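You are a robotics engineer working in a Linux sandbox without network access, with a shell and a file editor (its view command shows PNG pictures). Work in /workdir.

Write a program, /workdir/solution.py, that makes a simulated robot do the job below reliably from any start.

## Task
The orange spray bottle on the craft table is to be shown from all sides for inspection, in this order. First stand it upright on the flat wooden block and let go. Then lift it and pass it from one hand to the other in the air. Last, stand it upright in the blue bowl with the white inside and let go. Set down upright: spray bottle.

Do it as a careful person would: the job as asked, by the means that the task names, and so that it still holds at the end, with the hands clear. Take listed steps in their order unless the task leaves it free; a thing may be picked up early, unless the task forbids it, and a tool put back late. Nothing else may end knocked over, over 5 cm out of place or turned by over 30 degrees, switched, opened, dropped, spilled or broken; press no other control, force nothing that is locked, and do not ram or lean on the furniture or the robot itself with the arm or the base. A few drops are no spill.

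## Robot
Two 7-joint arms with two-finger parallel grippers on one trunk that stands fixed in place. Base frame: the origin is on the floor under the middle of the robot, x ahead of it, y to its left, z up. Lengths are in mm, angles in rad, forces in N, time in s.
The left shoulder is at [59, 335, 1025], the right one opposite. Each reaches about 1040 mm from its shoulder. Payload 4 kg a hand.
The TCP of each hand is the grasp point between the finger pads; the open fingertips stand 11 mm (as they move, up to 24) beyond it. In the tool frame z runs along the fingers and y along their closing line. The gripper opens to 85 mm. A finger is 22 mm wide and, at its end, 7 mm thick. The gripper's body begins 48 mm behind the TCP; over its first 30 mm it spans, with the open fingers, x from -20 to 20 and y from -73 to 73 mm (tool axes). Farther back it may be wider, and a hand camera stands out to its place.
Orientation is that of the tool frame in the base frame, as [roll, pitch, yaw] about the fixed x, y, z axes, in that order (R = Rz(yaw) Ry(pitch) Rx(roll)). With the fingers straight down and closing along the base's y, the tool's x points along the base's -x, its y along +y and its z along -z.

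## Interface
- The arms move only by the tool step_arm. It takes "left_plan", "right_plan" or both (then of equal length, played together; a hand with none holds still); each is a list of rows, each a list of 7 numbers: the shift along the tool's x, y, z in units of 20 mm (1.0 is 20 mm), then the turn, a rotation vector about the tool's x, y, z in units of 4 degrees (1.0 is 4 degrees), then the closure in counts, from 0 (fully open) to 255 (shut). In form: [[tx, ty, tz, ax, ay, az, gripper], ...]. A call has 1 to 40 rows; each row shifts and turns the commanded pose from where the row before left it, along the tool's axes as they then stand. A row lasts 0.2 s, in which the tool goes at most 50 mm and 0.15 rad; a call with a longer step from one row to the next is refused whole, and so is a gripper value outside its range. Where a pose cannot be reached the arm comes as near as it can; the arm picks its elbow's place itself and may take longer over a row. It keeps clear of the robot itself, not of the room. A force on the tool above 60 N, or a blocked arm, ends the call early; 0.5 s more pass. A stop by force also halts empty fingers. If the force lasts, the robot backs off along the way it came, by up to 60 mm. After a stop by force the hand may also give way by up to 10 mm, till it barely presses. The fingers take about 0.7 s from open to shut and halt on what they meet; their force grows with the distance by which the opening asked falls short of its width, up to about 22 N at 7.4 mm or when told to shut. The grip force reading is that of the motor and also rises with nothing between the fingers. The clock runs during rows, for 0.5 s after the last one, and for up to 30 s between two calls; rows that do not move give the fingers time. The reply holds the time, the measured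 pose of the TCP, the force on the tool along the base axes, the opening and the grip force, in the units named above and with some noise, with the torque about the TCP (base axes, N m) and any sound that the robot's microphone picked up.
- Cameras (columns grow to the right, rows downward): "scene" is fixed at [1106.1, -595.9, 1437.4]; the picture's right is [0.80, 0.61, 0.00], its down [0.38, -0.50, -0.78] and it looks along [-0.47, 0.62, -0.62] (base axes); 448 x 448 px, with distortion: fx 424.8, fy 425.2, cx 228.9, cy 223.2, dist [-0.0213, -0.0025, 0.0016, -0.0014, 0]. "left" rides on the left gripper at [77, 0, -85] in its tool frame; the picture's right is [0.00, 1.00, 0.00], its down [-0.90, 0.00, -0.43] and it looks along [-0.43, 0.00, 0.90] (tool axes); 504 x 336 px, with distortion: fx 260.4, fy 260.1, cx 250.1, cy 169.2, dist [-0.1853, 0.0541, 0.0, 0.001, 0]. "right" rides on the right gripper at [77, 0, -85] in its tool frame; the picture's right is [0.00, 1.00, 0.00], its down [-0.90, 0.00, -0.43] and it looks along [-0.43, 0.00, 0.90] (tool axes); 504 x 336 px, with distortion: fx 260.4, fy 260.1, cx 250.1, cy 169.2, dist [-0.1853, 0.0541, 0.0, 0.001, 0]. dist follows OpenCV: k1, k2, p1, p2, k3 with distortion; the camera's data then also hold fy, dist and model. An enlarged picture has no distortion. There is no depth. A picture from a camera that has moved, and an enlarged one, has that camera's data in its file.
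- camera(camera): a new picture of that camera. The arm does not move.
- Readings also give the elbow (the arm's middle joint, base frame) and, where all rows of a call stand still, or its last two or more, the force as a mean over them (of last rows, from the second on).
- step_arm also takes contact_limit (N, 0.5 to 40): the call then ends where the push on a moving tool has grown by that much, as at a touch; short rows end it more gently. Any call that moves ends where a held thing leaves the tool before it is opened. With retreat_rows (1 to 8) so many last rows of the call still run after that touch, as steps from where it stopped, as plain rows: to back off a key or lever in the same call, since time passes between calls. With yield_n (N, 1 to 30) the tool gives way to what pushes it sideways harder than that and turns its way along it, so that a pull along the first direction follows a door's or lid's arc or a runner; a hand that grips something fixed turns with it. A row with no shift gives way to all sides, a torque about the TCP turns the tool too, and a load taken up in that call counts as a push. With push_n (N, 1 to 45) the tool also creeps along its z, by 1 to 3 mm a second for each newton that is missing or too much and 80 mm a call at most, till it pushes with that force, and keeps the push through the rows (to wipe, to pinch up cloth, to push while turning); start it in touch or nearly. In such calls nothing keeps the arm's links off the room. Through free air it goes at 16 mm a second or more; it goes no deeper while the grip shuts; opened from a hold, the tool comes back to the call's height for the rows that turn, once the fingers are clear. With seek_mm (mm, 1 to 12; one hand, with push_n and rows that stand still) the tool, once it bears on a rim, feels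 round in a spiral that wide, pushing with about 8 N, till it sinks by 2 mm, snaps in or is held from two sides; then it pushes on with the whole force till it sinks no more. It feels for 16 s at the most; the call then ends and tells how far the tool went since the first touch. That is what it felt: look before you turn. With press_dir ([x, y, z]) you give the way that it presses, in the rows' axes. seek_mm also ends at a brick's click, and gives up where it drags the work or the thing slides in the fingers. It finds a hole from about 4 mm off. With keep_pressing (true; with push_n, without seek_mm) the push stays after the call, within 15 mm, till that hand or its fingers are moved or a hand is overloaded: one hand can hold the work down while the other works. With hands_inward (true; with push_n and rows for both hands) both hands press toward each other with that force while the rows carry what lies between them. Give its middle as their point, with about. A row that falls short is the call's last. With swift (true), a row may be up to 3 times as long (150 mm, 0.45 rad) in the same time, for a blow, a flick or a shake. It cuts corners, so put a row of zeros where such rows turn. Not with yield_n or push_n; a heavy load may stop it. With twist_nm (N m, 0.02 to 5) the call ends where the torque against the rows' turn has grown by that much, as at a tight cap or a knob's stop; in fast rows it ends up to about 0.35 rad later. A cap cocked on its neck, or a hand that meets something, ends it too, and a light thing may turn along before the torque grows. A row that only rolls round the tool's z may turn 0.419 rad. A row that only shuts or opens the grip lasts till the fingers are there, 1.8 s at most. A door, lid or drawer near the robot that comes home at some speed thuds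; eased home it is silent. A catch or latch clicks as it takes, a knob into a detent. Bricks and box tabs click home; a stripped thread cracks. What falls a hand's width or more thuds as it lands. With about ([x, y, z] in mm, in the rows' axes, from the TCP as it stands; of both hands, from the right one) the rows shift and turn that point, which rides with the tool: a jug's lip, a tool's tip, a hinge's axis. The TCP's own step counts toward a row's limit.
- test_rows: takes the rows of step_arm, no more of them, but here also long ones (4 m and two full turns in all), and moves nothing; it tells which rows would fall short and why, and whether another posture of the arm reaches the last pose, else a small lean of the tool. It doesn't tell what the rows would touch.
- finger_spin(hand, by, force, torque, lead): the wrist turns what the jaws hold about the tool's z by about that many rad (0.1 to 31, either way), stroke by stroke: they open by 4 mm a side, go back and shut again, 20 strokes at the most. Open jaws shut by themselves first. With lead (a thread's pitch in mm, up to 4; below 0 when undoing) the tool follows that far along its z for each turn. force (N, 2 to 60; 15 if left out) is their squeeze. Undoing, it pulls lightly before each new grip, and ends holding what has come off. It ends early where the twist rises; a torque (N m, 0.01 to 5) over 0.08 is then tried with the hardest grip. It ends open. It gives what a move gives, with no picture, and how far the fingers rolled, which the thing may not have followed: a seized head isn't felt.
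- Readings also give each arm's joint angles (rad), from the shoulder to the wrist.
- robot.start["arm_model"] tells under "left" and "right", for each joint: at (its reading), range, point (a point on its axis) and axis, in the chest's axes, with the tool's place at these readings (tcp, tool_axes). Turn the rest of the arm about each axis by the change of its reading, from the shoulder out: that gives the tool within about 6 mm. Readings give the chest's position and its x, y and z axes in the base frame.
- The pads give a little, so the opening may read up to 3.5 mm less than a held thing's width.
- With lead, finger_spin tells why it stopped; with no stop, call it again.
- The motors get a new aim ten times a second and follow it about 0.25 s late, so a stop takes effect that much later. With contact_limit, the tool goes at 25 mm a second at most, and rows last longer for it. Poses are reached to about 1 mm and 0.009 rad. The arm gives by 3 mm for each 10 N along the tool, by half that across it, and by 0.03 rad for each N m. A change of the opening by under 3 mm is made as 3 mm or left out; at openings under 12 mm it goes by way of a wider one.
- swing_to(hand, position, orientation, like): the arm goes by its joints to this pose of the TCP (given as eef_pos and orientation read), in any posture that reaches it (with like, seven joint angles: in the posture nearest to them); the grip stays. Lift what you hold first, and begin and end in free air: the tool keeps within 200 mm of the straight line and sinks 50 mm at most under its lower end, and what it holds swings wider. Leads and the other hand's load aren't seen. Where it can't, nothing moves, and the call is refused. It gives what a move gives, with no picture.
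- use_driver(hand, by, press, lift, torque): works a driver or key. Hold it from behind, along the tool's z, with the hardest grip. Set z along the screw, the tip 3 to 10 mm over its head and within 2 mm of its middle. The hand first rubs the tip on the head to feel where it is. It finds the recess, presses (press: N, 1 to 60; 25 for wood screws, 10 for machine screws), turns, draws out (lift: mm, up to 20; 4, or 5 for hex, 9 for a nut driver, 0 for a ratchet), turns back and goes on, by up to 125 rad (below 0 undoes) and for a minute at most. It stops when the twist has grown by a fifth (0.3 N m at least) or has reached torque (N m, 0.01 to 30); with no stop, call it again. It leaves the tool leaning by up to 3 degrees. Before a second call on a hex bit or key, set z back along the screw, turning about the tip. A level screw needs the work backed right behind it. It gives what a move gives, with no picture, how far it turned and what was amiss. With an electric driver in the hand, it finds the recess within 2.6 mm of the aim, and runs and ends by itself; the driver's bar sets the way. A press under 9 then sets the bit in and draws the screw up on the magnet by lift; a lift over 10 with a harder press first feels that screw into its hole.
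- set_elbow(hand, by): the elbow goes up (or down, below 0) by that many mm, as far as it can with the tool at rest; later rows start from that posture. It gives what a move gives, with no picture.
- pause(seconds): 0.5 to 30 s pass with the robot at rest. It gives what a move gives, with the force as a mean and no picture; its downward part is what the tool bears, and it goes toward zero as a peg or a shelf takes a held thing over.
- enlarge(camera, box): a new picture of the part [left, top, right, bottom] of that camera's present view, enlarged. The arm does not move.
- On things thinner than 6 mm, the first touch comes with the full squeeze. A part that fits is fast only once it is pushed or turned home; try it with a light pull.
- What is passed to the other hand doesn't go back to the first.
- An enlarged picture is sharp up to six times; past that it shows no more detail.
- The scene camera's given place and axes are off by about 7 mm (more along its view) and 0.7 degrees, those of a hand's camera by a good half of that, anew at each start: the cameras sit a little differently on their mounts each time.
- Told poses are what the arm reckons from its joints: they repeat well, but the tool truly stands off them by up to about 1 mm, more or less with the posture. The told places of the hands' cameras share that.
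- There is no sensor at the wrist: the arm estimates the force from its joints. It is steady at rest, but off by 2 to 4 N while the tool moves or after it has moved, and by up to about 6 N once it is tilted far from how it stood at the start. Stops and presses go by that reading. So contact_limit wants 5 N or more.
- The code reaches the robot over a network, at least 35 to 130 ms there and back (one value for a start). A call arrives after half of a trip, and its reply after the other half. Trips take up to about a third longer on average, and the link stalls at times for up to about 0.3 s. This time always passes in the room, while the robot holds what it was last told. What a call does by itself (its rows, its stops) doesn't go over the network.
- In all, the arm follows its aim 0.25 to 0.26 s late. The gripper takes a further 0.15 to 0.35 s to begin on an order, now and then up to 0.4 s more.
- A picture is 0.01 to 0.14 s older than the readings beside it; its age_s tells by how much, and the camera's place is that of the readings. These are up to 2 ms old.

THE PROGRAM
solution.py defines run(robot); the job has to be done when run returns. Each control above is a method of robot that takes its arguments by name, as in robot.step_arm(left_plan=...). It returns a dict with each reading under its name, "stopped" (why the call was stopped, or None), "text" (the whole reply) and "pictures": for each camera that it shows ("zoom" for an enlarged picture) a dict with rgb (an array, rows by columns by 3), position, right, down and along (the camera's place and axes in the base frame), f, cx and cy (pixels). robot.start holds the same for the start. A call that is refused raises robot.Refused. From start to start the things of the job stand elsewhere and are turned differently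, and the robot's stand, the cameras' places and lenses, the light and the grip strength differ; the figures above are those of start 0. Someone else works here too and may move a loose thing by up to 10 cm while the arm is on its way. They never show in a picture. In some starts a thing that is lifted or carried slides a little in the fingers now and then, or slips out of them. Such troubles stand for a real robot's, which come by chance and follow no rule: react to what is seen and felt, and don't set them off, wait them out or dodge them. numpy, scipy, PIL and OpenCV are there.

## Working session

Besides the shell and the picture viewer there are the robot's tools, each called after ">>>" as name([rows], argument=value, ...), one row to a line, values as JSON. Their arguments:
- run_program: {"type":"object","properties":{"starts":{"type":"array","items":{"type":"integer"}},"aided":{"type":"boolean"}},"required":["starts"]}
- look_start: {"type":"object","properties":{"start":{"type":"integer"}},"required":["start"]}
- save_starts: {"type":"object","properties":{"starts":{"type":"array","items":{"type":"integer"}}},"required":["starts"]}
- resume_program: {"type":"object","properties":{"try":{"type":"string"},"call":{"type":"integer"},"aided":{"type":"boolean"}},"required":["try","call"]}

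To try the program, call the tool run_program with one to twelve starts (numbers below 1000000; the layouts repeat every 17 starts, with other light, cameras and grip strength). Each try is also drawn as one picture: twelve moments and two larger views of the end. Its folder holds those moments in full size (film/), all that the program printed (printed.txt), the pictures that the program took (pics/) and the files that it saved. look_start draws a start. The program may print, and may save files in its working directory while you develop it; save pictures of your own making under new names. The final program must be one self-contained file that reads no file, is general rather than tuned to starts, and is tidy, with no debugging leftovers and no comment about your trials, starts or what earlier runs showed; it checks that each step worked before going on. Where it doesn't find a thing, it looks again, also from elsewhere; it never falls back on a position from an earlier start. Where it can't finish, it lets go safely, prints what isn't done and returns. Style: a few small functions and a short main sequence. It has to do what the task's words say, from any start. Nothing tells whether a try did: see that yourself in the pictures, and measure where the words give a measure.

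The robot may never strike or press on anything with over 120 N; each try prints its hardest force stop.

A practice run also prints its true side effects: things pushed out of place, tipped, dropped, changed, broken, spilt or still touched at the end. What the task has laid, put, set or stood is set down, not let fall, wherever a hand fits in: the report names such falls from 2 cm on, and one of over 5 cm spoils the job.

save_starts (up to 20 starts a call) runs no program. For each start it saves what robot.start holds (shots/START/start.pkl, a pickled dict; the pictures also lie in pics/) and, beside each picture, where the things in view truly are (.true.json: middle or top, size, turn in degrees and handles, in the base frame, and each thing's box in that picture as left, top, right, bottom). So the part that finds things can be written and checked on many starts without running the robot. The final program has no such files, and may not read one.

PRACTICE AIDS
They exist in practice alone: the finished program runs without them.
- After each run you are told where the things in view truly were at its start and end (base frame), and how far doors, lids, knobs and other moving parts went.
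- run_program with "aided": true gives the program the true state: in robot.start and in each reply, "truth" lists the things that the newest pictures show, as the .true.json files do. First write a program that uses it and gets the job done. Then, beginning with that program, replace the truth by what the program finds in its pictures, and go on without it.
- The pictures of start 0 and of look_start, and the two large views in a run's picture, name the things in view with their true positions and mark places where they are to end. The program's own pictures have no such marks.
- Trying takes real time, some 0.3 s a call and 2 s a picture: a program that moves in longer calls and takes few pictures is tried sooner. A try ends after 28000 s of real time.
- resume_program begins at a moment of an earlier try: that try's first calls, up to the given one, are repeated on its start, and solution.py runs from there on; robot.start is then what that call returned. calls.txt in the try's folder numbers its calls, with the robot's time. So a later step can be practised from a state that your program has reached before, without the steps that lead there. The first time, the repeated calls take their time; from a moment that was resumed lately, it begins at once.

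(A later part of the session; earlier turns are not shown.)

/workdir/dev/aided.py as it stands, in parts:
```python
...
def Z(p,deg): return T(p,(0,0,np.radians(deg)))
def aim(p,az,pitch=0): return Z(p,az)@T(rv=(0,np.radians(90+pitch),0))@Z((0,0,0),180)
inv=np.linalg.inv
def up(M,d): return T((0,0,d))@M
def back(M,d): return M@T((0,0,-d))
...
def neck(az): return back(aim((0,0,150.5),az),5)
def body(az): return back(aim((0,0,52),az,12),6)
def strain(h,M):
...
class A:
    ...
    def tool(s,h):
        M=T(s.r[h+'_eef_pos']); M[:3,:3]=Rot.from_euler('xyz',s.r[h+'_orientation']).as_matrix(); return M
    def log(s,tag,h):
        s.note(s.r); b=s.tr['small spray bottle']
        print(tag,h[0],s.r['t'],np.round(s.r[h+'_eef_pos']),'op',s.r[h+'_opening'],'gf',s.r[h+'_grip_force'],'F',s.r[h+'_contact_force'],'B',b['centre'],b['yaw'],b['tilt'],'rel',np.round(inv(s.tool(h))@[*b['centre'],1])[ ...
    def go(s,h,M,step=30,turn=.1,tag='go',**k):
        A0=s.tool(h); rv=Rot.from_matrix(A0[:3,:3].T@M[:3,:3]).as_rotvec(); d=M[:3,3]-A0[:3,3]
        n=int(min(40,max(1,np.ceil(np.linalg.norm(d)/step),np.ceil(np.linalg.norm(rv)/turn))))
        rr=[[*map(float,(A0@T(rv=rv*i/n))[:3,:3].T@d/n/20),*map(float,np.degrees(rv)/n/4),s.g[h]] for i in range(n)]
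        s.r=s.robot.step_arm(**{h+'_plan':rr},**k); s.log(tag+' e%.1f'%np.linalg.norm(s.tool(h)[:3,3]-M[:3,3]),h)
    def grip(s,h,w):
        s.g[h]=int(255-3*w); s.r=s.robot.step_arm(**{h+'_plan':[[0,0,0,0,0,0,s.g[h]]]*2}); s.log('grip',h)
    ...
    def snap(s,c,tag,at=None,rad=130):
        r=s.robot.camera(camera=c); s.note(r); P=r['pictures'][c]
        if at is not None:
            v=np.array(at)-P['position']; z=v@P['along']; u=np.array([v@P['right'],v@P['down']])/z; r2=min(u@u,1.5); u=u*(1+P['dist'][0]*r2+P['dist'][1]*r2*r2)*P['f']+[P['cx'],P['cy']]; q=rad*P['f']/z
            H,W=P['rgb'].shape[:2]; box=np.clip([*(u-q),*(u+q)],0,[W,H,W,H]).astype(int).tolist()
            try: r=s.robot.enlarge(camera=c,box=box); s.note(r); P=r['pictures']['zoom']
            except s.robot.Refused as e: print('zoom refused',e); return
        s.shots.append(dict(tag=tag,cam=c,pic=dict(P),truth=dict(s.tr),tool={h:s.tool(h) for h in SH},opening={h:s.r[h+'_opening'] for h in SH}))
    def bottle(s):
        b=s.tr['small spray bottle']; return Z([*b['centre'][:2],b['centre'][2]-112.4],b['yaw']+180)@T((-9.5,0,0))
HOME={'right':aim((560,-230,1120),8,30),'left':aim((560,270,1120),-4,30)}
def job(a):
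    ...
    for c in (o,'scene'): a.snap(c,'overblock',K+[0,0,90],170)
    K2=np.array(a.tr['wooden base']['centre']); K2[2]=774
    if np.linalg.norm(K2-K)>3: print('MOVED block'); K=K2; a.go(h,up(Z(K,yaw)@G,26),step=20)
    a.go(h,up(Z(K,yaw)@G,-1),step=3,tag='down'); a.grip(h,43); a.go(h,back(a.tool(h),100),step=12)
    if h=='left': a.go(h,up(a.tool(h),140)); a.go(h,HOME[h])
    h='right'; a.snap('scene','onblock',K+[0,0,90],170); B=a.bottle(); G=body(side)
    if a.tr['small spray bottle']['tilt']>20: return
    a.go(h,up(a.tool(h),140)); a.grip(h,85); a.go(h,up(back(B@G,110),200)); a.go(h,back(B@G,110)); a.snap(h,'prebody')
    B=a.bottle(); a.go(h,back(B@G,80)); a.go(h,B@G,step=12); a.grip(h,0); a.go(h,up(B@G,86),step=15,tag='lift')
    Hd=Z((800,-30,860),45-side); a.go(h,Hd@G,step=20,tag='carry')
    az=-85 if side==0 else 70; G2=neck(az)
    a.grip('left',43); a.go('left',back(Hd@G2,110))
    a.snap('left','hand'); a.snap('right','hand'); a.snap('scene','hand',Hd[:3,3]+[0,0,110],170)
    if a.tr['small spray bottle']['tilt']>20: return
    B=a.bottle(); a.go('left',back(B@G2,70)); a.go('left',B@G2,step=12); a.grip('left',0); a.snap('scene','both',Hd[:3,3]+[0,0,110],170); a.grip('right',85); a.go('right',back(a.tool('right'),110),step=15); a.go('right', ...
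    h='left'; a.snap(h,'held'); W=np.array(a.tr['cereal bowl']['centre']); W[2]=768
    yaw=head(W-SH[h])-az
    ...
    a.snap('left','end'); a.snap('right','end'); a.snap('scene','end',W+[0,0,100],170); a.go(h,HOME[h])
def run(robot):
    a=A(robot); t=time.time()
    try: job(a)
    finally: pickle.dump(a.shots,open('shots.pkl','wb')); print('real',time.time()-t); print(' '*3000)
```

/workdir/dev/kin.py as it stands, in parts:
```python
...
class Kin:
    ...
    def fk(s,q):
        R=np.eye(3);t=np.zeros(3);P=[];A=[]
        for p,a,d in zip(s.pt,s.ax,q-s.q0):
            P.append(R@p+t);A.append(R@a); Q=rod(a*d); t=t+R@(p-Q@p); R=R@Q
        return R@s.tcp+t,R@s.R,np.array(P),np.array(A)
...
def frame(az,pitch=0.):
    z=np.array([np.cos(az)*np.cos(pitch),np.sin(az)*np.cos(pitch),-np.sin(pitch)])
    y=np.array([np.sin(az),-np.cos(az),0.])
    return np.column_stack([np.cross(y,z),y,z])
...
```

```bash
cd /workdir/runs; grep '^T' 009_start8/printed.txt | sed 's/\.0\b//g; s/  */ /g; s/ B .*rel \[[^]]*\]//' | cut -c1-200
```

```text
T 860 0 lift e1.5 r 32.9 [ 891. -114. 1001.] op 28.1 gf 36.2 F [-0.3, -4.7, -9.6] [-0.122, 1.15, -0.705, 1.456, 0.047, -0.897, 0.604] 
T 900 0 lift e1 r 39.5 [ 929. -104. 999.] op 28.1 gf 35.5 F [-1.7, -5.3, -10.6] [-0.07, 1.197, -0.675, 1.283, 0.051, -0.792, 0.59] 
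T 930 0 lift e0.8 r 46.7 [ 957. -95. 1000.] op 28.1 gf 35.5 F [-2.3, -5, -7.7] [-0.037, 1.241, -0.67, 1.138, 0.065, -0.702, 0.583] 
T 960 0 lift e84.9 r 54.4 [981. -89. 915.] op 27.5 gf 35.8 F [-7.3, -4.7, -5.8] [0.01, 1.379, -0.651, 0.972, 0.045, -0.599, 0.581] stopped in row 7 (right hand): the arm was blocked; the commanded pos
T 1000 0 lift e85.9 r 63.5 [1020. -78. 914.] op 27.5 gf 35.8 F [0.6, -4.8, -7.7] [0.093, 1.454, -0.578, 0.705, 0.084, -0.449, 0.487] stopped in row 9 (right hand): the arm was blocked; the commanded p
T 860 30 lift e1.4 r 70.7 [ 890. -113. 1001.] op 27.5 gf 35.9 F [-0.1, -5.2, -8.8] [-0.271, 1.206, -0.593, 1.171, 1.293, -0.707, -0.478] 
T 860 45 lift e1.4 r 78.2 [ 890. -115. 1000.] op 27.5 gf 35.9 F [-0.8, -2.7, -8.7] [-0.166, 1.285, -0.26, 0.792, 1.573, -1.075, -1.025] 
T 860 -45 lift e0.7 r 86.9 [ 891. -114. 1000.] op 27.3 gf 35.1 F [-1.3, -5.9, -7] [0.457, 1.292, -0.379, 0.817, -1.026, -1.325, 1.073] 
T 800 55 lift e1.8 r 94.3 [ 831. -129. 998.] op 27.3 gf 36 F [-0.4, -5.6, -8.8] [-0.204, 1.269, -0.201, 0.827, 1.639, -1.302, -1.038] 
T 900 30 lift e0.4 r 101.7 [ 929. -104. 1000.] op 27.3 gf 35.9 F [-1.6, -5.8, -8.8] [-0.122, 1.223, -0.346, 0.977, 1.248, -0.78, -0.691] 
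T 900 empty lift e0.9 r 118.9 [ 870. 56. 1024.] op 59.9 gf 0 F [-1.2, -5.9, -4.2] [0.258, 1.066, -0.353, 1.295, 0.033, -0.757, 0.283] 
T 1000 empty lift e1.2 r 123.3 [ 960. 100. 1024.] op 59.9 gf 0.1 F [-1.1, -7, -4.2] [0.346, 1.286, -0.318, 0.721, 0.045, -0.417, 0.264] 
T 1030 empty lift e4.2 r 129.2 [ 986. 113. 1029.] op 59.9 gf 0 F [-0.2, -6.3, -4.9] [0.384, 1.391, -0.305, 0.436, 0.056, -0.241, 0.246] 
```

```bash
cd /workdir; cat > /tmp/a.py <<'E'
import sys; sys.path.insert(0,'dev')
from kin import *
st=pickle.load(open('shots/0/start.pkl','rb')); k=Kin(st,'right')
def tq(q,m=.5):
    x,X,P,A=k.fk(np.array(q)); s,e,w=P[1],P[3],P[5]; z=X[:,2]
    ms=[(1.164,s+(e-s)*.237),(1.164,s+(e-s)*.78),(.93,e+(w-e)*.24),(.678,e+(w-e)*.865),(.678,w+z*45),(.5,w+z*136),(1.0,w+z*215),(m,x)]
    t=lambda i,ms: sum(np.cross(c-P[i],[0,0,-9.81*m])@A[i] for m,c in ms)/1000
    tot=np.linalg.norm(sum(m*(c-s)[:2] for m,c in ms))*9.81e-3
    return np.round([t(1,ms),t(2,ms[1:]),t(3,ms[2:]),t(4,ms[3:]),t(5,ms[4:]),tot,np.linalg.norm((w-s)[:2]),np.linalg.norm((x-s)[:2])],1)
np.set_printoptions(suppress=True)
for n,q,m in [('860 ok',[-0.122, 1.15, -0.705, 1.456, 0.047, -0.897, 0.604],.5),('930 ok',[-0.037, 1.241, -0.67, 1.138, 0.065, -0.702, 0.583],.5),('960 fail',[0.01, 1.379, -0.651, 0.972, 0.045, -0.599, 0.581],.5),('1000 fail',[0.093, 1.454, -0.578, 0.705, 0.084, -0.449, 0.487],.5),('860 45 ok',[-0.166, 1.285, -0.26, 0.792, 1.573, -1.075, -1.025],.5),('860 -45 ok',[0.457, 1.292, -0.379, 0.817, -1.026, -1.325, 1.073],.5),('900 30',[-0.122, 1.223, -0.346, 0.977, 1.248, -0.78, -0.691],.5),('1000e',[0.346, 1.286, -0.318, 0.721, 0.045, -0.417, 0.264],0),('1030e',[0.384, 1.391, -0.305, 0.436, 0.056, -0.241, 0.246],0),
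 ('s14 fail',[0.497, 1.497, -0.417, 0.63, -0.972, -1.344, 1.07],.5),('s2 ok',[0.787, 1.491, -0.276, 0.613, -1.288, -1.637, 1.065],.5),('s2 blocked',[0.346, 1.351, -0.239, 1.063, -0.216, -0.656, 0.386],.5),('s2 carry',[0.305, 1.124, -0.274, 1.171, -0.12, -0.731, 0.339],.5)]:
    print(n,tq(q,m))
E
python3 /tmp/a.py; grep -B2 -A2 '^T 960' runs/009_start8/printed.txt | sed 's/\.0\b//g; s/  */ /g; s/ B .*rel \[[^]]*\]//' | cut -c1-160
```

```text
860 ok [ 29.2   8.3   8.9  -2.    3.8  30.4 550.6 860.1]
930 ok [ 32.4   7.4  10.2  -1.6   3.8  33.2 619.7 929.2]
960 fail [ 33.8   6.8  10.1  -1.5   3.8  34.5 645.3 953.5]
1000 fail [ 35.7   5.   11.5  -1.    4.   36.  684.6 993.1]
860 45 ok [ 32.5   6.5  11.    3.4   2.4  33.2 678.4 859.2]
860 -45 ok [ 33.3  -0.4  10.7  -3.9   2.2  33.3 674.8 856.9]
900 30 [ 32.5   6.7  11.4   2.1   3.5  33.2 649.7 900. ]
1000e [ 31.    2.6  10.9  -0.3   3.   31.1 688.3 997.8]
1030e [  32.1    1.8   11.5   -0.2    3.    32.1  717.7 1027.2]
s14 fail [ 33.9  -0.9  10.4  -3.9   2.2  33.9 689.8 862.5]
s2 ok [ 32.2  -2.3   9.3  -4.    2.2  32.3 691.6 765.2]
s2 blocked [ 33.6   2.6  11.4  -1.    4.2  33.7 621.4 921.6]
s2 carry [ 32.8   3.1  12.4  -1.    4.3  32.9 614.6 923.1]
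x e0.5 r 49.6 [ 760. -150. 1000.] op 27.5 gf 35.3 F [-1.6, -5.5, -8.2] [-0.234, 1.033, -0.719, 1.958, 0.07, -1.25, 0.581] 
x e10.3 r 51.9 [986. -88. 940.] op 27.5 gf 36 F [-0.1, -6.9, -10] [0.007, 1.388, -0.663, 0.955, 0.136, -0.646, 0.546] 
T 960 0 lift e84.9 r 54.4 [981. -89. 915.] op 27.5 gf 35.8 F [-7.3, -4.7, -5.8] [0.01, 1.379, -0.651, 0.972, 0.045, -0.599, 0.581] stopped in row 7 (right hand)
x e1.1 r 56.8 [ 760. -151. 1000.] op 27.5 gf 35.9 F [-0.4, -5.3, -9.7] [-0.229, 1.026, -0.71, 1.962, 0.061, -1.25, 0.576] 
x e1 r 57.5 [ 760. -149. 1000.] op 27.5 gf 36.2 F [0.3, -4.4, -9.4] [-0.225, 1.026, -0.71, 1.958, 0.058, -1.248, 0.576] 
```

```bash
cd /workdir; python3 - <<'E'
s=open('dev/aided.py').read()
i=s.index("a.go(h,up(B@G,86),step=15,tag='lift')"); j=s.index("def run(robot)")
s=s[:i]+'''print('XX')
    for z in range(15,91,15): a.go(h,up(B@G,z),step=15,tag='lift')
    Hd=Z((800,-30,860),45-side); a.go(h,Hd@G,step=20,tag='carry') if a.r[h+'_opening']>49 else 0
    for i in range(2): a.grip(h,0)
    a.snap('left','k',a.tr['small spray bottle']['centre'],170); a.snap('right','k'); a.snap('scene','k',a.tr['small spray bottle']['centre'],170)
    a.grip(h,85); a.go(h,back(a.tool(h),110));a.go(h,HOME[h])
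'''+s[j:]
s=s.replace("        r=s.robot.camera(camera=c);","        if tag!='k': return\n        r=s.robot.camera(camera=c);")
s=s.replace("aim((0,0,52),az,12),6)","aim((0,0,60),az,3),6)")
s=s.replace("B=a.bottle(); a.go(h,back(B@G,80));","B=a.bottle(); a.go(h,back(B@G,80)); print('XX',a.r[h+'_elbow']); a.r=a.robot.set_elbow(hand=h,by=-120); a.log('elbow',h); print(a.r[h+'_elbow']);")
open('solution.py','w').write(s)
E
```

```text
(no output)
```

>>> run_program(starts=[2,13], aided=true)

```text
start 2: the program ran to its end; ended at 74 s after 37 calls; force stops 0; side effects: spray was dropped, not set down; small spray bottle was let fall 9 cm into its place; picture: runs/010_start2/film.png
truly, at the start (base frame, mm): small spray bottle middle [749.0, 2.0, 872.0], turned -39.0 degrees; wooden base middle [913.0, 35.0, 767.0], turned -33.0 degrees; cereal bowl middle [771.0, 325.0, 794.0], turned -142.0 degrees
truly, at the end (base frame, mm): small spray bottle middle [792.0, -37.0, 872.0], turned 39.0 degrees; wooden base middle [913.0, 35.0, 767.0], turned -33.0 degrees; cereal bowl middle [771.0, 325.0, 794.0], turned -142.0 degrees; small spray bottle trigger middle [768.0, -57.0, 940.0], turned to -0.0 degrees (shut 0.0, open 20.0)
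truly, parts that move: small spray bottle trigger turns from 0 (shut) to 20 (open) degrees: -0 at the start, -0 to -0 on the way, -0 at the end; stapler top turns from -9 (shut) to -140 (open) degrees: -8.8 at the start, -8.8 to -8.8 on the way, -8.8 at the end; staple magazine turns from -7 (shut) to 2 (open) degrees: -6.6 at the start, -6.6 to -6.6 on the way, -6.6 at the end

start 13: the program ran to its end; ended at 67 s after 37 calls; force stops 0; side effects: spray was dropped, not set down; small spray bottle was let fall 8 cm into its place; picture: runs/010_start13/film.png
truly, at the start (base frame, mm): small spray bottle middle [758.0, -181.0, 872.0], turned -111.0 degrees; wooden base middle [722.0, -318.0, 767.0], turned -88.0 degrees; cereal bowl middle [869.0, 248.0, 794.0], turned -7.0 degrees; small spray bottle trigger middle [769.0, -153.0, 940.0], turned to -0.0 degrees (shut 0.0, open 20.0)
truly, at the end (base frame, mm): small spray bottle middle [807.0, -25.0, 872.0], turned -136.0 degrees; wooden base middle [722.0, -318.0, 767.0], turned -88.0 degrees; cereal bowl middle [869.0, 248.0, 794.0], turned -7.0 degrees; small spray bottle trigger middle [829.0, -3.0, 940.0], turned to -0.0 degrees (shut 0.0, open 20.0)
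truly, parts that move: small spray bottle trigger turns from 0 (shut) to 20 (open) degrees: -0 at the start, -0 to -0 on the way, -0 at the end; stapler top turns from -9 (shut) to -140 (open) degrees: -8.8 at the start, -8.8 to -8.8 on the way, -8.8 at the end; staple magazine turns from -7 (shut) to 2 (open) degrees: -6.6 at the start, -6.6 to -6.6 on the way, -6.6 at the end
```

```bash
cd /workdir/runs; for s in 2 13; do sed 's/\.0\b//g; s/  */ /g' 010_start$s/printed.txt | sed -n '/XX/,$p'| head -n 17 | cut -c1-220; echo; done
```

```text
XX [435.8, -175.9, 1136.1]
elbow r 51.3 [830. 10. 837.] op 85.2 gf 0.1 F [0.8, -3, -0.8] B [904, 32, 886] 16 0 rel [53. -1. 74.] [-0.002, 1.599, -0.995, 1.389, 0.14, -1.138, 0.963] 
[480.9, -339.2, 1019.2]
go e1.1 r 53.4 [907. 34. 834.] op 85.2 gf 0.1 F [0.6, -0.4, 1.1] B [904, 32, 886] 16 0 rel [52. 1. -6.] [0.103, 1.639, -0.995, 1.016, 0.14, -0.876, 0.925] 
grip r 55.5 [907. 33. 834.] op 50.4 gf 38.6 F [1, -1.7, 0] B [904, 33, 886] 17 0 rel [52. -1. -6.] [0.103, 1.641, -0.991, 1.014, 0.147, -0.88, 0.922] 
XX
lift e1.7 r 57.2 [908. 33. 850.] op 50.4 gf 38 F [0.8, -0.6, -5.8] B [905, 33, 903] 17 1 rel [52. -1. -6.] [0.101, 1.607, -0.995, 1.037, 0.101, -0.88, 0.941] 
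lift e1.8 r 58.1 [907. 33. 862.] op 50.4 gf 38 F [1.3, -0.9, -4] B [903, 33, 915] 17 0 rel [53. -1. -6.] [0.087, 1.593, -1.012, 1.056, 0.106, -0.876, 0.958] 
lift e0.4 r 59.9 [907. 33. 879.] op 50.4 gf 37.7 F [2.3, -1.7, -4.3] B [903, 32, 932] 17 0 rel [53. 0. -7.] [0.087, 1.56, -1.011, 1.075, 0.063, -0.883, 0.979] 
lift e0.8 r 60.6 [908. 33. 894.] op 50.4 gf 38.2 F [0.5, -2.1, -4.9] B [905, 33, 947] 17 1 rel [53. -1. -6.] [0.084, 1.525, -1.009, 1.089, 0.019, -0.869, 1.007] 
lift e0.4 r 61.6 [908. 33. 909.] op 50.4 gf 38.9 F [1.2, -1.5, -3.5] B [903, 32, 961] 17 1 rel [52. -1. -7.] [0.08, 1.51, -1.012, 1.101, 0.019, -0.88, 0.997] 
lift e0.7 r 62.4 [907. 33. 923.] op 50.4 gf 37.7 F [0, -2, -2.3] B [904, 32, 976] 17 1 rel [52. -0. -7.] [0.068, 1.482, -1.037, 1.117, -0.023, -0.853, 1.045] 
carry e0.5 r 64.5 [796. -34. 920.] op 50.4 gf 37.5 F [2.7, -3, -4.4] B [791, -37, 968] 45 0 rel [47. -1. -8.] [-0.429, 1.552, -1.211, 1.529, 0.724, -0.433, 0.747] 
grip r 65.4 [796. -33. 920.] op 50.4 gf 37.1 F [1.6, -3.1, -4.9] B [791, -36, 968] 45 0 rel [47. -1. -7.] [-0.429, 1.55, -1.211, 1.529, 0.723, -0.433, 0.749] 
grip r 66.4 [796. -33. 920.] op 50.4 gf 36.9 F [1.6, -3.1, -5.1] B [791, -36, 968] 45 0 rel [48. -1. -7.] [-0.429, 1.55, -1.211, 1.529, 0.723, -0.433, 0.749] 
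grip r 68.3 [796. -33. 921.] op 85.2 gf 0.1 F [1.3, -2.8, 0.3] B [792, -37, 872] 39 0 rel [-49. 0. -3.] [-0.429, 1.55, -1.211, 1.529, 0.721, -0.433, 0.749] ['heard: click, thud']
go e0.7 r 69.8 [ 717. -111. 927.] op 85.2 gf 0.1 F [1.5, -2.3, -0.1] B [792, -37, 872] 39 0 rel [-50. -0. 107.] [-0.668, 1.511, -1.18, 1.843, 0.73, -0.513, 0.803] 

XX [374, -584.1, 1141.8]
elbow r 44.7 [ 642. -350. 838.] op 85.2 gf 0 F [3.5, 0, 2.9] B [731, -317, 886] -160 0 rel [53. -0. 92.] [-1.058, 1.569, -0.829, 2.138, 0.85, -0.979, 0.862] 
[260.1, -700.1, 1030.1]
go e0.8 r 46.7 [ 717. -323. 834.] op 85.2 gf 0.2 F [2.2, 0.3, 4.4] B [731, -317, 886] -160 0 rel [53. -1. 12.] [-0.895, 1.567, -0.89, 1.944, 0.761, -0.925, 0.803] 
grip r 49 [ 716. -323. 834.] op 50.8 gf 31.3 F [2.7, 0.2, 3.9] B [732, -318, 886] -161 0 rel [53. 0. 13.] [-0.895, 1.567, -0.89, 1.944, 0.759, -0.925, 0.805] 
XX
lift e1.9 r 49.8 [ 716. -322. 847.] op 50.8 gf 31.4 F [4.4, 1.7, -2.6] B [732, -317, 899] -161 0 rel [53. 1. 13.] [-0.901, 1.55, -0.913, 1.962, 0.737, -0.916, 0.817] 
lift e1.5 r 51 [ 716. -322. 865.] op 50.8 gf 31.7 F [1.8, 2.1, -2.1] B [731, -317, 917] -161 1 rel [52. 1. 13.] [-0.899, 1.515, -0.927, 1.988, 0.698, -0.93, 0.824] 
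lift e1.3 r 51.9 [ 717. -323. 878.] op 50.8 gf 31.7 F [2.3, 0.9, -1.4] B [732, -318, 931] -161 0 rel [54. 0. 13.] [-0.902, 1.473, -0.937, 2, 0.672, -0.911, 0.815] 
lift e1.2 r 52.9 [ 716. -321. 895.] op 50.8 gf 31.4 F [2.5, 0.7, -2.1] B [731, -316, 947] -161 0 rel [53. 0. 13.] [-0.901, 1.435, -0.953, 2.018, 0.639, -0.911, 0.813] 
lift e0.6 r 53.8 [ 716. -322. 908.] op 50.8 gf 31 F [3.6, 1.9, -2.4] B [731, -317, 961] -161 0 rel [53. -0. 13.] [-0.908, 1.405, -0.969, 2.028, 0.621, -0.899, 0.801] 
lift e1.2 r 54.8 [ 717. -323. 925.] op 50.8 gf 31.2 F [3.2, 1.3, -2] B [732, -318, 977] -161 0 rel [53. 0. 14.] [-0.911, 1.363, -0.983, 2.04, 0.593, -0.888, 0.792] 
carry e1.5 r 58.6 [794. -33. 920.] op 50.8 gf 31.6 F [4, 1.4, -2] B [806, -22, 972] -136 0 rel [53. -0. 13.] [-0.417, 1.508, -1.15, 1.531, 0.775, -0.464, 0.635] 
grip r 59.6 [794. -34. 920.] op 50.8 gf 31.7 F [4, 1.3, -2] B [806, -23, 972] -136 0 rel [53. 0. 13.] [-0.417, 1.506, -1.148, 1.531, 0.773, -0.464, 0.635] 
grip r 60.6 [794. -34. 920.] op 50.8 gf 30.9 F [4, 1.4, -1.9] B [806, -23, 972] -136 0 rel [53. 0. 13.] [-0.417, 1.506, -1.148, 1.531, 0.773, -0.464, 0.635] 
grip r 62.8 [795. -34. 920.] op 84.8 gf 0 F [3.3, 1.1, 4] B [807, -25, 872] -136 0 rel [-47. 3. 17.] [-0.417, 1.506, -1.15, 1.529, 0.773, -0.464, 0.635] ['heard: thud']
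go e0.6 r 64.2 [ 717. -112. 926.] op 84.8 gf 0.1 F [5.2, 1.5, 4.1] B [807, -25, 872] -136 0 rel [-47. 3. 128.] [-0.649, 1.452, -1.108, 1.841, 0.796, -0.559, 0.674] 
```

```bash
cd /workdir; cat > /tmp/a.py <<'E'
import pickle,glob,numpy as np,cv2
from PIL import Image
ims=[]
for s,tags in [('007_start1',['home','pre','prebody','overbowl']),('007_start4',['home','hand','overblock','overbowl']),('007_start10',['home','hand','held','end']),('007_start14',['home','homez','overblock','end'])]:
    S=pickle.load(open(f'runs/{s}/shots.pkl','rb'))
    for t in tags: ims.append(cv2.resize([x for x in S if x['tag']==t][0]['pic']['rgb'],(420,280)))
Image.fromarray(np.vstack([np.hstack(ims[i*4:i*4+4]) for i in range(4)])).save('/tmp/a.png')
print([(x['tag'],x['cam'],x['pic']['rgb'].shape[:2],x['pic']['f']) for x in S])
E
python3 /tmp/a.py
```

```text
[('home', 'left', (336, 504), 260.4), ('home', 'right', (336, 504), 260.4), ('home', 'scene', (448, 448), 498.4), ('homez', 'left', (332, 504), 557.7), ('homez', 'right', (332, 504), 595.6), ('homez', 'scene', (448, 448), 1502.4), ('pre', 'right', (336, 504), 260.4), ('held', 'right', (336, 504), 260.4), ('overblock', 'left', (332, 504), 357.3), ('overblock', 'scene', (448, 448), 1317.9), ('onblock', 'scene', (448, 448), 1317.9), ('prebody', 'right', (336, 504), 260.4), ('hand', 'left', (336, 504), 260.4), ('hand', 'right', (336, 504), 260.4), ('hand', 'scene', (448, 448), 992.4), ('both', 'scene', (448, 448), 992.4), ('held', 'left', (336, 504), 260.4), ('overbowl', 'right', (332, 504), 358.1), ('overbowl', 'scene', (448, 448), 852.0), ('end', 'left', (336, 504), 260.4), ('end', 'right', (336, 504), 260.4), ('end', 'scene', (448, 448), 979.8)]
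```

View /tmp/a.png

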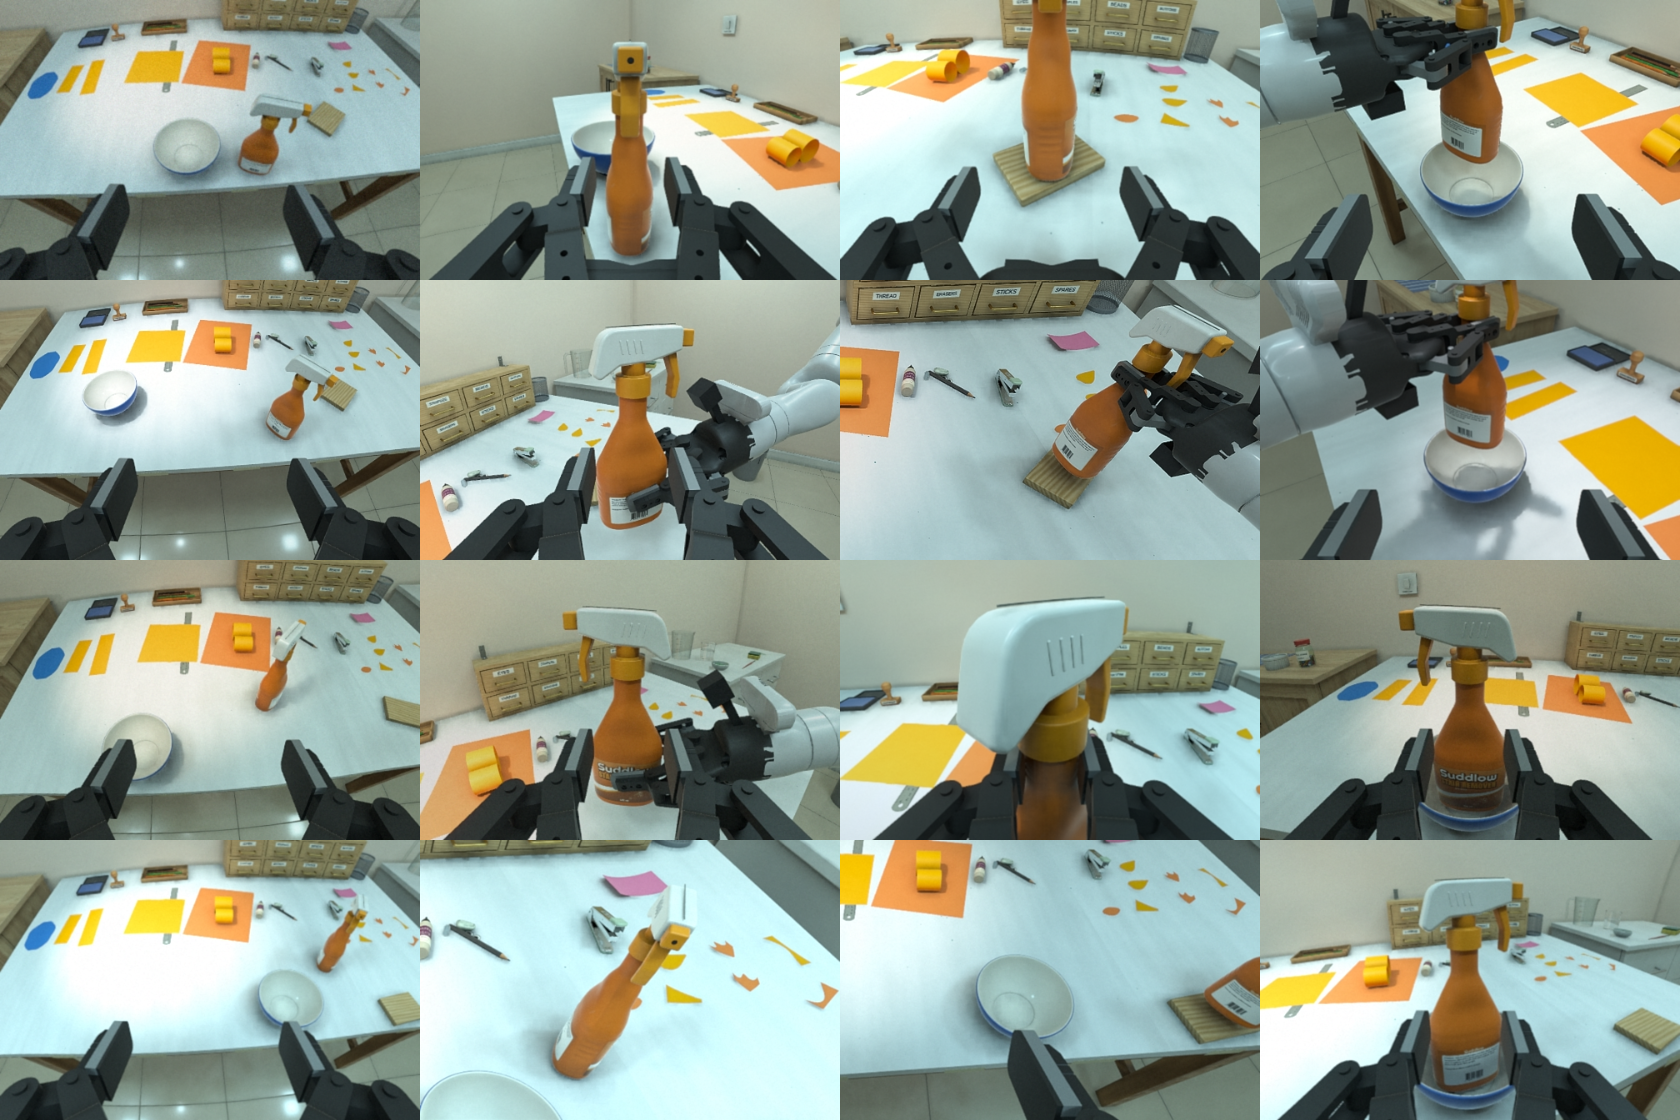

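```bash
cd /workdir; cat > /tmp/a.py <<'E'
import pickle,glob,numpy as np,cv2,itertools
from PIL import Image
def proj(P,X):
    v=X-P['position']; z=v@P['along']; x=v@P['right']/z; y=v@P['down']/z
    if 'dist' in P:
        k1,k2,p1,p2,k3=P['dist']; r=x*x+y*y; f=1+k1*r+k2*r*r
        x,y=x*f+2*p1*x*y+p2*(r+2*x*x),y*f+p1*(r+2*y*y)+2*p2*x*y
    return np.stack([P['cx']+P['f']*x,P['cy']+P.get('fy',P['f'])*y],-1)
ims=[]
for s in ['007_start1','007_start4','006_start11']:
    S=pickle.load(open(f'runs/{s}/shots.pkl','rb')); x=[x for x in S if x['tag']=='prebody'][0]; P=x['pic']; M=x['tool']['right']
    print(P['cx'],P['cy'],P['f'],P['dist'],np.linalg.inv(M)@[*P['position'],1],x['opening'])
    im=cv2.resize(P['rgb'],None,fx=4,fy=4,interpolation=cv2.INTER_CUBIC)
    for sg in (1,-1):
        V=np.array(list(itertools.product((-11,11),(42.55*sg,49.55*sg),(-26,11)))); U=(proj(P,V@M[:3,:3].T+M[:3,3])+.5)*4-.5
        for i in range(8):
            for j in range(i):
                if (V[i]!=V[j]).sum()==1: cv2.line(im,tuple(U[i].astype(int)),tuple(U[j].astype(int)),(255,0,0),1)
    ims.append(im[180*4:290*4,70*4:430*4])
Image.fromarray(np.vstack(ims)).save('/tmp/a.png')
E
python3 /tmp/a.py
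```

```text
250.1 169.2 260.4 [-0.1853  0.0541  0.      0.001   0.    ] [ 76.46184996  -0.2005181  -84.42698202   1.        ] {'left': 85.1, 'right': 84.7}
250.1 169.2 260.4 [-0.1853  0.0541  0.      0.001   0.    ] [ 76.37264435  -0.20031771 -84.3650939    1.        ] {'left': 85.1, 'right': 84.8}
250.1 169.2 260.4 [-0.1853  0.0541  0.      0.001   0.    ] [ 7.58089307e+01 -4.85946461e-03 -8.44488366e+01  1.00000000e+00] {'left': 85.2, 'right': 85.2}
```

View /tmp/a.png

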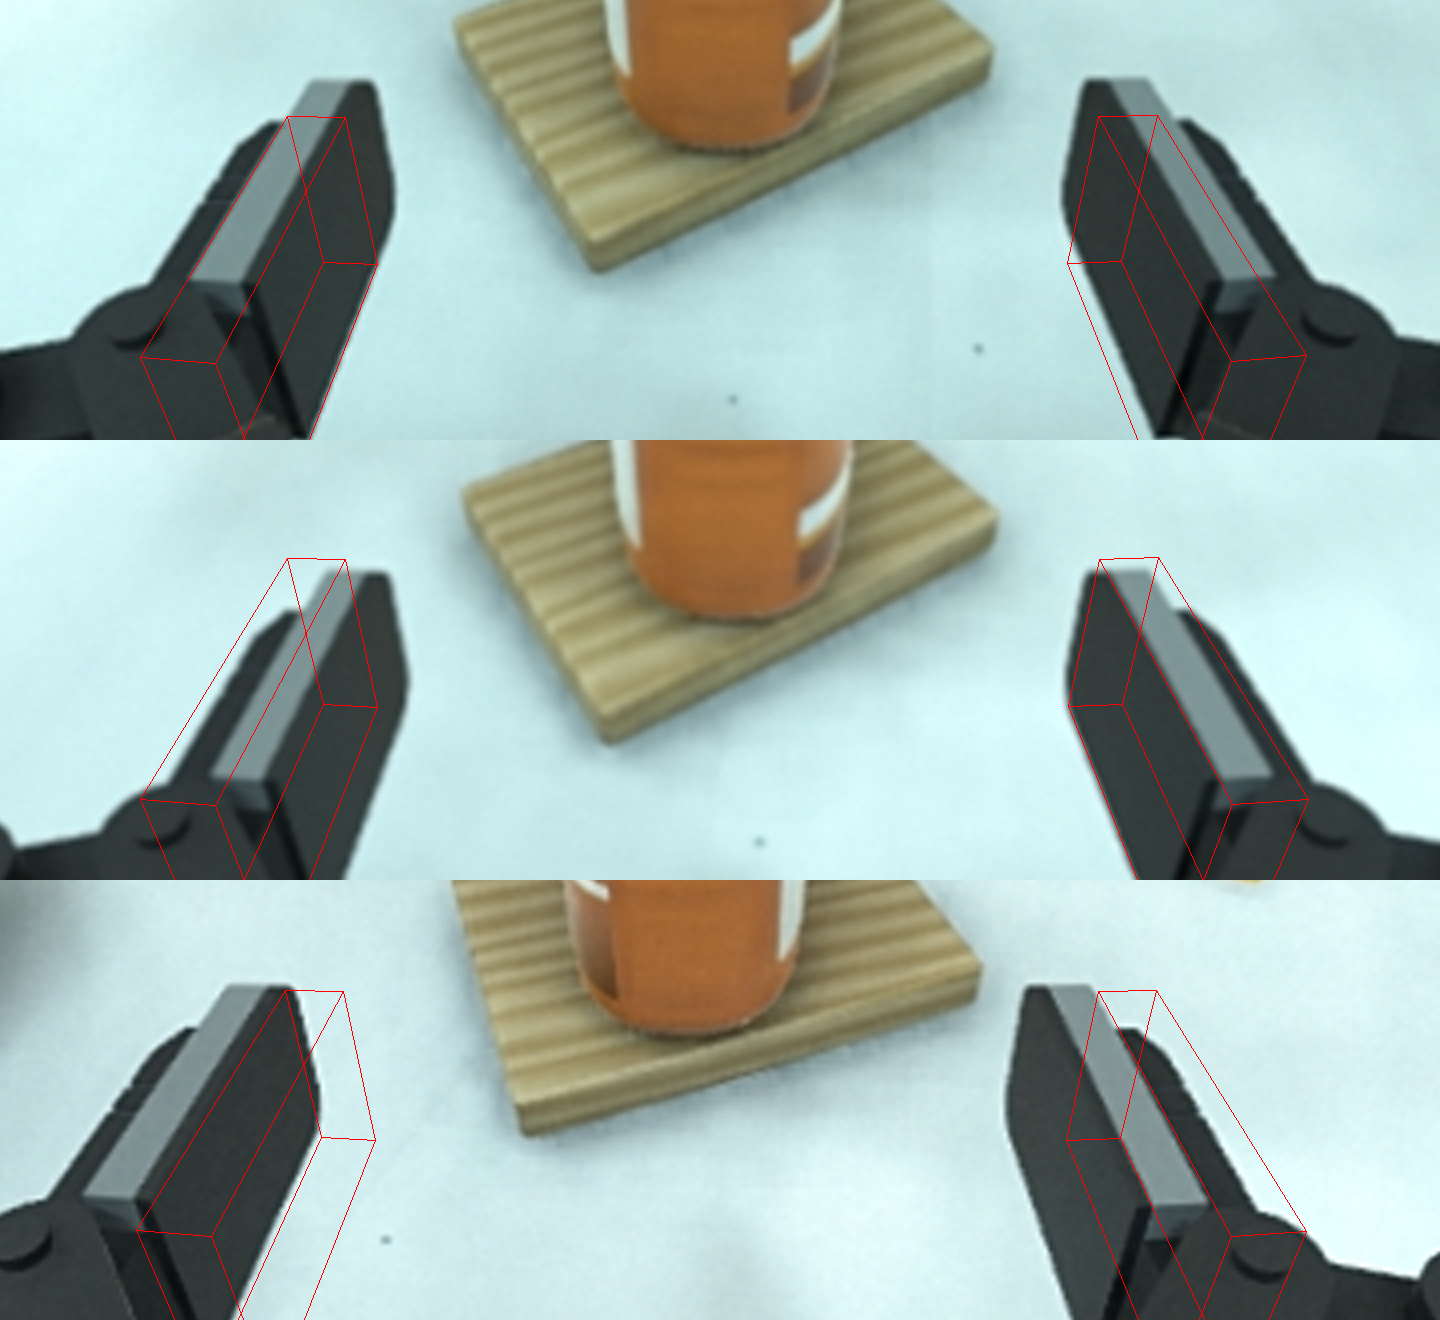

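```bash
cd /workdir; cat > dev/p1_geometry.py <<'E'
"""Stand the spray bottle on the block, pass it between the hands, stand it in the bowl.

Lengths are in mm, angles in degrees, poses are 4 x 4 matrices in the base frame.
A thing's frame has its origin in the middle of its foot; the bottle's x is its nozzle's way.
"""
from collections import namedtuple
from itertools import product

import cv2
import numpy as np
from numpy.linalg import inv, norm
from scipy.spatial.transform import Rotation

TABLE = 760.0
BLOCK_HEIGHT, BOWL_HEIGHT, BOWL_RADIUS, BOWL_SEAT = 14.0, 68.0, 75.0, 11.0


# ---------------------------------------------------------------- poses

def rigid(shift=(0, 0, 0), turn=(0, 0, 0)):
    pose = np.eye(4)
    pose[:3, :3] = cv2.Rodrigues(np.radians(np.array(turn, float)))[0]
    pose[:3, 3] = shift
    return pose


def upright(place, yaw=0.0):
    return rigid(place, (0, 0, yaw))


def pointing(place, yaw, dip=0.0):
    """Tool pose with the camera on top, pointing along yaw and dip below the level."""
    return upright(place, yaw) @ rigid(turn=(0, 90 + dip, 0)) @ rigid(turn=(0, 0, 180))


def raised(pose, by):
    return rigid((0, 0, by)) @ pose


def backed(pose, by):
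    return pose @ rigid((0, 0, -by))


def placed(pose, points):
    return np.asarray(points) @ pose[:3, :3].T + pose[:3, 3]


def heading(vector):
    return np.degrees(np.arctan2(vector[1], vector[0]))


def tilt(pose):
    return np.degrees(np.arccos(np.clip(pose[2, 2], -1, 1)))


def turn_between(a, b):
    return Rotation.from_matrix(a[:3, :3].T @ b[:3, :3]).as_rotvec(degrees=True)


def apart(a, b):
    return norm(a[:2, 3] - b[:2, 3])


E
cat > dev/p2_vision.py <<'E'
# ---------------------------------------------------------------- shapes

def rings(*sections):
    """Corner points of a convex solid from its oval sections (z, half length, half width)."""
    t = np.linspace(0, 2 * np.pi, 32, endpoint=False)
    return np.vstack([np.c_[a * np.cos(t), b * np.sin(t), z + 0 * t] for z, a, b in sections])


def slab(half_width, *side_view):
    return np.array([(x, y, z) for x, z in side_view for y in (-half_width, half_width)], float)


def box(xs, ys, zs):
    return np.array(list(product(xs, ys, zs)), float)


# parts: convex solids of that colour (side +1) or surrounded by it (-1); covers only hide them.
Shape = namedtuple("Shape", "colour side parts covers")
BOTTLE = Shape("orange", 1, [
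    rings((0, 36, 22.5), (5, 39.5, 25.5), (76, 40, 26), (88, 38, 25), (136, 13.5, 13.5)),
    rings((134, 13.2, 13.2), (163, 13.2, 13.2)),
    rings((163, 16, 16), (182, 16, 16)),
    rings((182, 10.5, 10.5), (196, 10.5, 10.5)),
    slab(8, (46, 207), (46, 223), (59, 207), (59, 223)),
    slab(5.5, (31, 201), (40, 201), (46, 178), (45, 157), (38, 157)),
], [slab(13, (45, 225), (-24, 222), (-39, 185), (-33, 182), (45, 205))])
BLOCK = Shape("wood", 1, [box((-55, 55), (-40, 40), (0, BLOCK_HEIGHT))], [])
BOWL = Shape("blue", -1, [rings((67, 73.5, 73.5))], [])
FINGERTIPS = Shape("dark", 1, [box((-11, 11), (s * 42.5, s * 50), (-40, 12)) for s in (-1, 1)],
                   [box((0, 20), (s * 46, s * 70), (-40, 2)) for s in (-1, 1)]
                   + [box((-12, 0), (-60, 60), (-45, -24))])


# ---------------------------------------------------------------- seeing

def ramp(value, zero, one):
    return np.clip((value - zero) / (one - zero), 0, 1)


def colour_maps(rgb):
    """How orange, wooden, blue and dark each pixel is (0 to 1); NaN where a gripper hides it."""
    plain = rgb[(np.ptp(rgb, axis=2) < 0.3 * rgb.max(2)) & (rgb.min(2) > 70) & (rgb.max(2) < 250)]
    grey = np.median(plain, axis=0) if len(plain) > 500 else np.full(3, 180, np.float32)
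    r, g, b = np.moveaxis(rgb / grey + 0.02, 2, 0)
    light = np.maximum(np.maximum(r, g), b)
    warm, hue = (r - b) / r, (g - b) / np.maximum(r - b, 0.01)
    maps = {"orange": ramp(warm, 0.45, 0.7) * ramp(hue, 0.72, 0.6),
            "wood": ramp(warm, 0.15, 0.3) * ramp(warm, 0.72, 0.6) * ramp(hue, 0.42, 0.55),
            "blue": ramp((b - g) / b, 0.04, 0.3)}
    hidden = (light < 0.4) & (np.abs(r - b) < 0.3 * light)
    for values in maps.values():
        values[hidden] = np.nan
    maps["dark"] = ramp(light, 0.9, 0.25)
    return maps


class View:
    """A picture with its camera; mount is the camera's shift from its told place."""

    def __init__(self, picture, mount):
        self.axes = np.array([picture["right"], picture["down"], picture["along"]])
        self.eye = picture["position"] + mount @ self.axes
        self.focal = np.array([picture["f"], picture.get("fy", picture["f"])])
        self.centre = np.array([picture["cx"], picture["cy"]])
        self.lens = picture.get("dist", np.zeros(5))
        rgb = cv2.GaussianBlur(picture["rgb"].astype(np.float32), (0, 0), 0.6)
        self.maps = dict(colour_maps(rgb), rgb=rgb)

    def project(self, points):
        x, y, z = np.moveaxis((points - self.eye) @ self.axes.T, -1, 0)
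        x, y = np.clip(np.array([x, y]) / np.maximum(z, 1), -3, 3)
        k1, k2, p1, p2, k3 = self.lens
        r2 = x * x + y * y
        gain = 1 + r2 * (k1 + r2 * (k2 + r2 * k3)) + 2 * p1 * y + 2 * p2 * x
        return np.stack([x * gain + p2 * r2, y * gain + p1 * r2], -1) * self.focal + self.centre

    def scale(self, points):
        """Pixels per mm at these points."""
        return self.focal[0] / np.maximum((points - self.eye) @ self.axes[2], 20)

    def read(self, name, pixels):
        return cv2.remap(self.maps[name], pixels.astype(np.float32), None, cv2.INTER_LINEAR,
                         borderValue=[np.nan] * 3)


def outline(view, shape, pose):
    """Points every 3 mm on the shape's visible outline, their pixels and outward normals."""
    hulls, found = [], []
    for part in shape.parts + shape.covers:
        corners = placed(pose, part)
        pixels = view.project(corners)
        loop = cv2.convexHull(pixels.astype(np.float32), returnPoints=False)[:, 0]
        loop = np.append(loop, loop[0])
        sides = np.diff(pixels[loop], axis=0)
        normals = sides[:, ::-1] * (1, -1) / (norm(sides, axis=1)[:, None] + 1e-9)
        hulls.append((corners[loop], norm(sides, axis=1), normals, (normals * pixels[loop[1:]]).sum(1)))
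    for i, (corners, lengths, normals, _) in enumerate(hulls[:len(shape.parts)]):
        scale = view.scale(corners.mean(0))
        along = np.append(0, np.cumsum(lengths))
        at = np.arange(scale, along[-1], 3 * scale)
        points = np.stack([np.interp(at, along, c) for c in corners.T], -1)
        pixels, normal = view.project(points), normals[np.searchsorted(along, at) - 1]
        free = np.ones(len(at), bool)
        for _, _, faces, offsets in hulls[:i] + hulls[i + 1:]:
            free &= ((pixels + 1.5 * scale * normal) @ faces.T > offsets).any(1)
        found.append(np.c_[points, pixels, normal][free])
    return np.split(np.vstack(found), [3, 5], axis=1)


def edges(view, shape, pose, reach):
    """For each outline point, how far (mm) the nearest fitting colour edge lies, and how clear it is."""
    points, pixels, normals = outline(view, shape, pose)
    if not len(points):
        return points, normals, np.zeros(0), np.zeros(0)
    scale = view.scale(points)
    span = max(reach * scale.mean(), 2.5)
    step = span / 14
    gap = int(np.ceil(max(1.8, 1.2 * scale.mean()) / step))
    offsets = np.arange(-14 - gap, 15 + gap) * step
    lines = pixels[:, None] + offsets[:, None] * normals[:, None]
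    colour, rgb = view.read(shape.colour, lines), view.read("rgb", lines)
    near = np.lib.stride_tricks.sliding_window_view(colour, gap + 1, axis=1)
    inner, outer = (near[:, :29], near[:, gap:])[::shape.side]
    contrast = np.nan_to_num(inner.max(2) - outer.min(2))
    slope = np.nan_to_num(norm(np.gradient(rgb, axis=1), axis=2))[:, gap:-gap]
    offsets = offsets[gap:-gap]
    response = np.maximum(contrast, 0) * slope
    best = (response * (1 - 0.6 * (offsets / span) ** 2)).argmax(1)
    peak = response ** 2 * (np.abs(offsets - offsets[best, None]) <= max(1.5, 1.1 * step)) + 1e-9
    return points, normals, peak @ offsets / peak.sum(1) / scale, ramp(contrast[range(len(best)), best], 0.08, 0.5)


def fit(views, shape, pose, slack, reaches=(14, 10, 7, 5, 3, 3, 2)):
    """Move a shape until its outline lies on the pictures' edges.

    slack tells how freely it may shift along and turn about x, y and z.
    Returns the pose and, for each view, the share of the outline that was found there.
    """
    middle = np.vstack(shape.parts).mean(0)
    slack, moved = np.array(slack, float), np.zeros(6)
    for reach in reaches:
        pivot = placed(pose, middle)
        rows, shares = [], []
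        for view in views:
            points, normals, miss, clear = edges(view, shape, pose, reach)
            rates = np.stack([((view.project(points + axis) - view.project(points)) * normals).sum(1)
                              for axis in np.eye(3)], -1) / view.scale(points)[:, None]
            weight = clear / (1 + norm(pivot - view.eye) / 100) ** 2
            rows.append(np.c_[rates, np.radians(np.cross(points - pivot, rates)), miss, weight])
            shares.append(clear.sum() / max(len(clear), 1))
        rows = np.vstack(rows)
        rates, miss, step = rows[:, :6] * slack, rows[:, 6], np.zeros(6)
        for width in (1, 0.5, 0.3, 0.3):
            weight = rows[:, 7] / (1 + ((miss - rates @ step) / (width * reach)) ** 2)
            step = np.linalg.solve(rates.T * weight @ rates + np.eye(6), rates.T * weight @ miss - moved)
        moved += step
        pose = rigid(pivot + (step * slack)[:3], (step * slack)[3:]) @ rigid(-pivot) @ pose
    return pose, np.array(shares)


def mount_error(view, tool):
    """How far a hand's camera sits from its told place, from where it sees its open fingertips."""
    pose, share = fit([view], FINGERTIPS, tool, (8, 8, 8, 0, 0, 0), (12, 9, 6, 4, 3, 2, 1.5, 1))
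    return view.axes @ (tool[:3, 3] - pose[:3, 3]), share[0]


E
cat > dev/lib.py <<'E'
import pickle,glob,sys,time
from PIL import Image
for f in ('p1_geometry','p2_vision'): exec(open(f'/workdir/dev/{f}.py').read())
np.set_printoptions(suppress=True,precision=2,linewidth=160)
def true_bottle(tr):
    b=tr['small spray bottle']; return upright([*b['centre'][:2],b['centre'][2]-112.3],b['yaw']+180)@rigid((-9.5,0,0))
def true_block(tr): b=tr['wooden base']; return upright([*b['centre'][:2],760],b['yaw'])
def true_bowl(tr): b=tr['cereal bowl']; return upright([*b['centre'][:2],760],0)
def draw(view,shape,pose,im=None,k=2,col=(255,0,255)):
    if im is None: im=cv2.resize(view.maps['rgb'].clip(0,255).astype('u1'),None,fx=k,fy=k,interpolation=cv2.INTER_CUBIC)
    p,u,n=outline(view,shape,pose)
    for a in u: cv2.circle(im,tuple(np.round((a+.5)*k-.5).astype(int).tolist()),1,col,-1)
    return im
def sheet(ims,n,size,path='/tmp/a.png'):
    ims=[cv2.resize(i,size,interpolation=cv2.INTER_AREA) for i in ims]; ims+=[ims[0]*0]*(-len(ims)%n)
    Image.fromarray(np.vstack([np.hstack(ims[i:i+n]) for i in range(0,len(ims),n)])).save(path)
def load(d): return pickle.load(open(d+'/shots.pkl','rb'))
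E
cat > /tmp/a.py <<'E'
exec(open('dev/lib.py').read())
ims=[]
for s,tags in [('007_start1',['home','pre','prebody','overbowl']),('007_start4',['home','hand','overblock','overbowl']),('007_start10',['home','hand','held','end']),('007_start14',['home','homez','overblock','end'])]:
    S=load('runs/'+s)
    for t in tags:
        v=View([x for x in S if x['tag']==t][0]['pic'],np.zeros(3)); ims.append((np.nan_to_num(np.dstack([v.maps[c] for c in('orange','wood','blue')]),nan=.25)*255).astype('u1'))
sheet(ims,4,(378,252))
E
python3 /tmp/a.py
```

```text
(no output)
```

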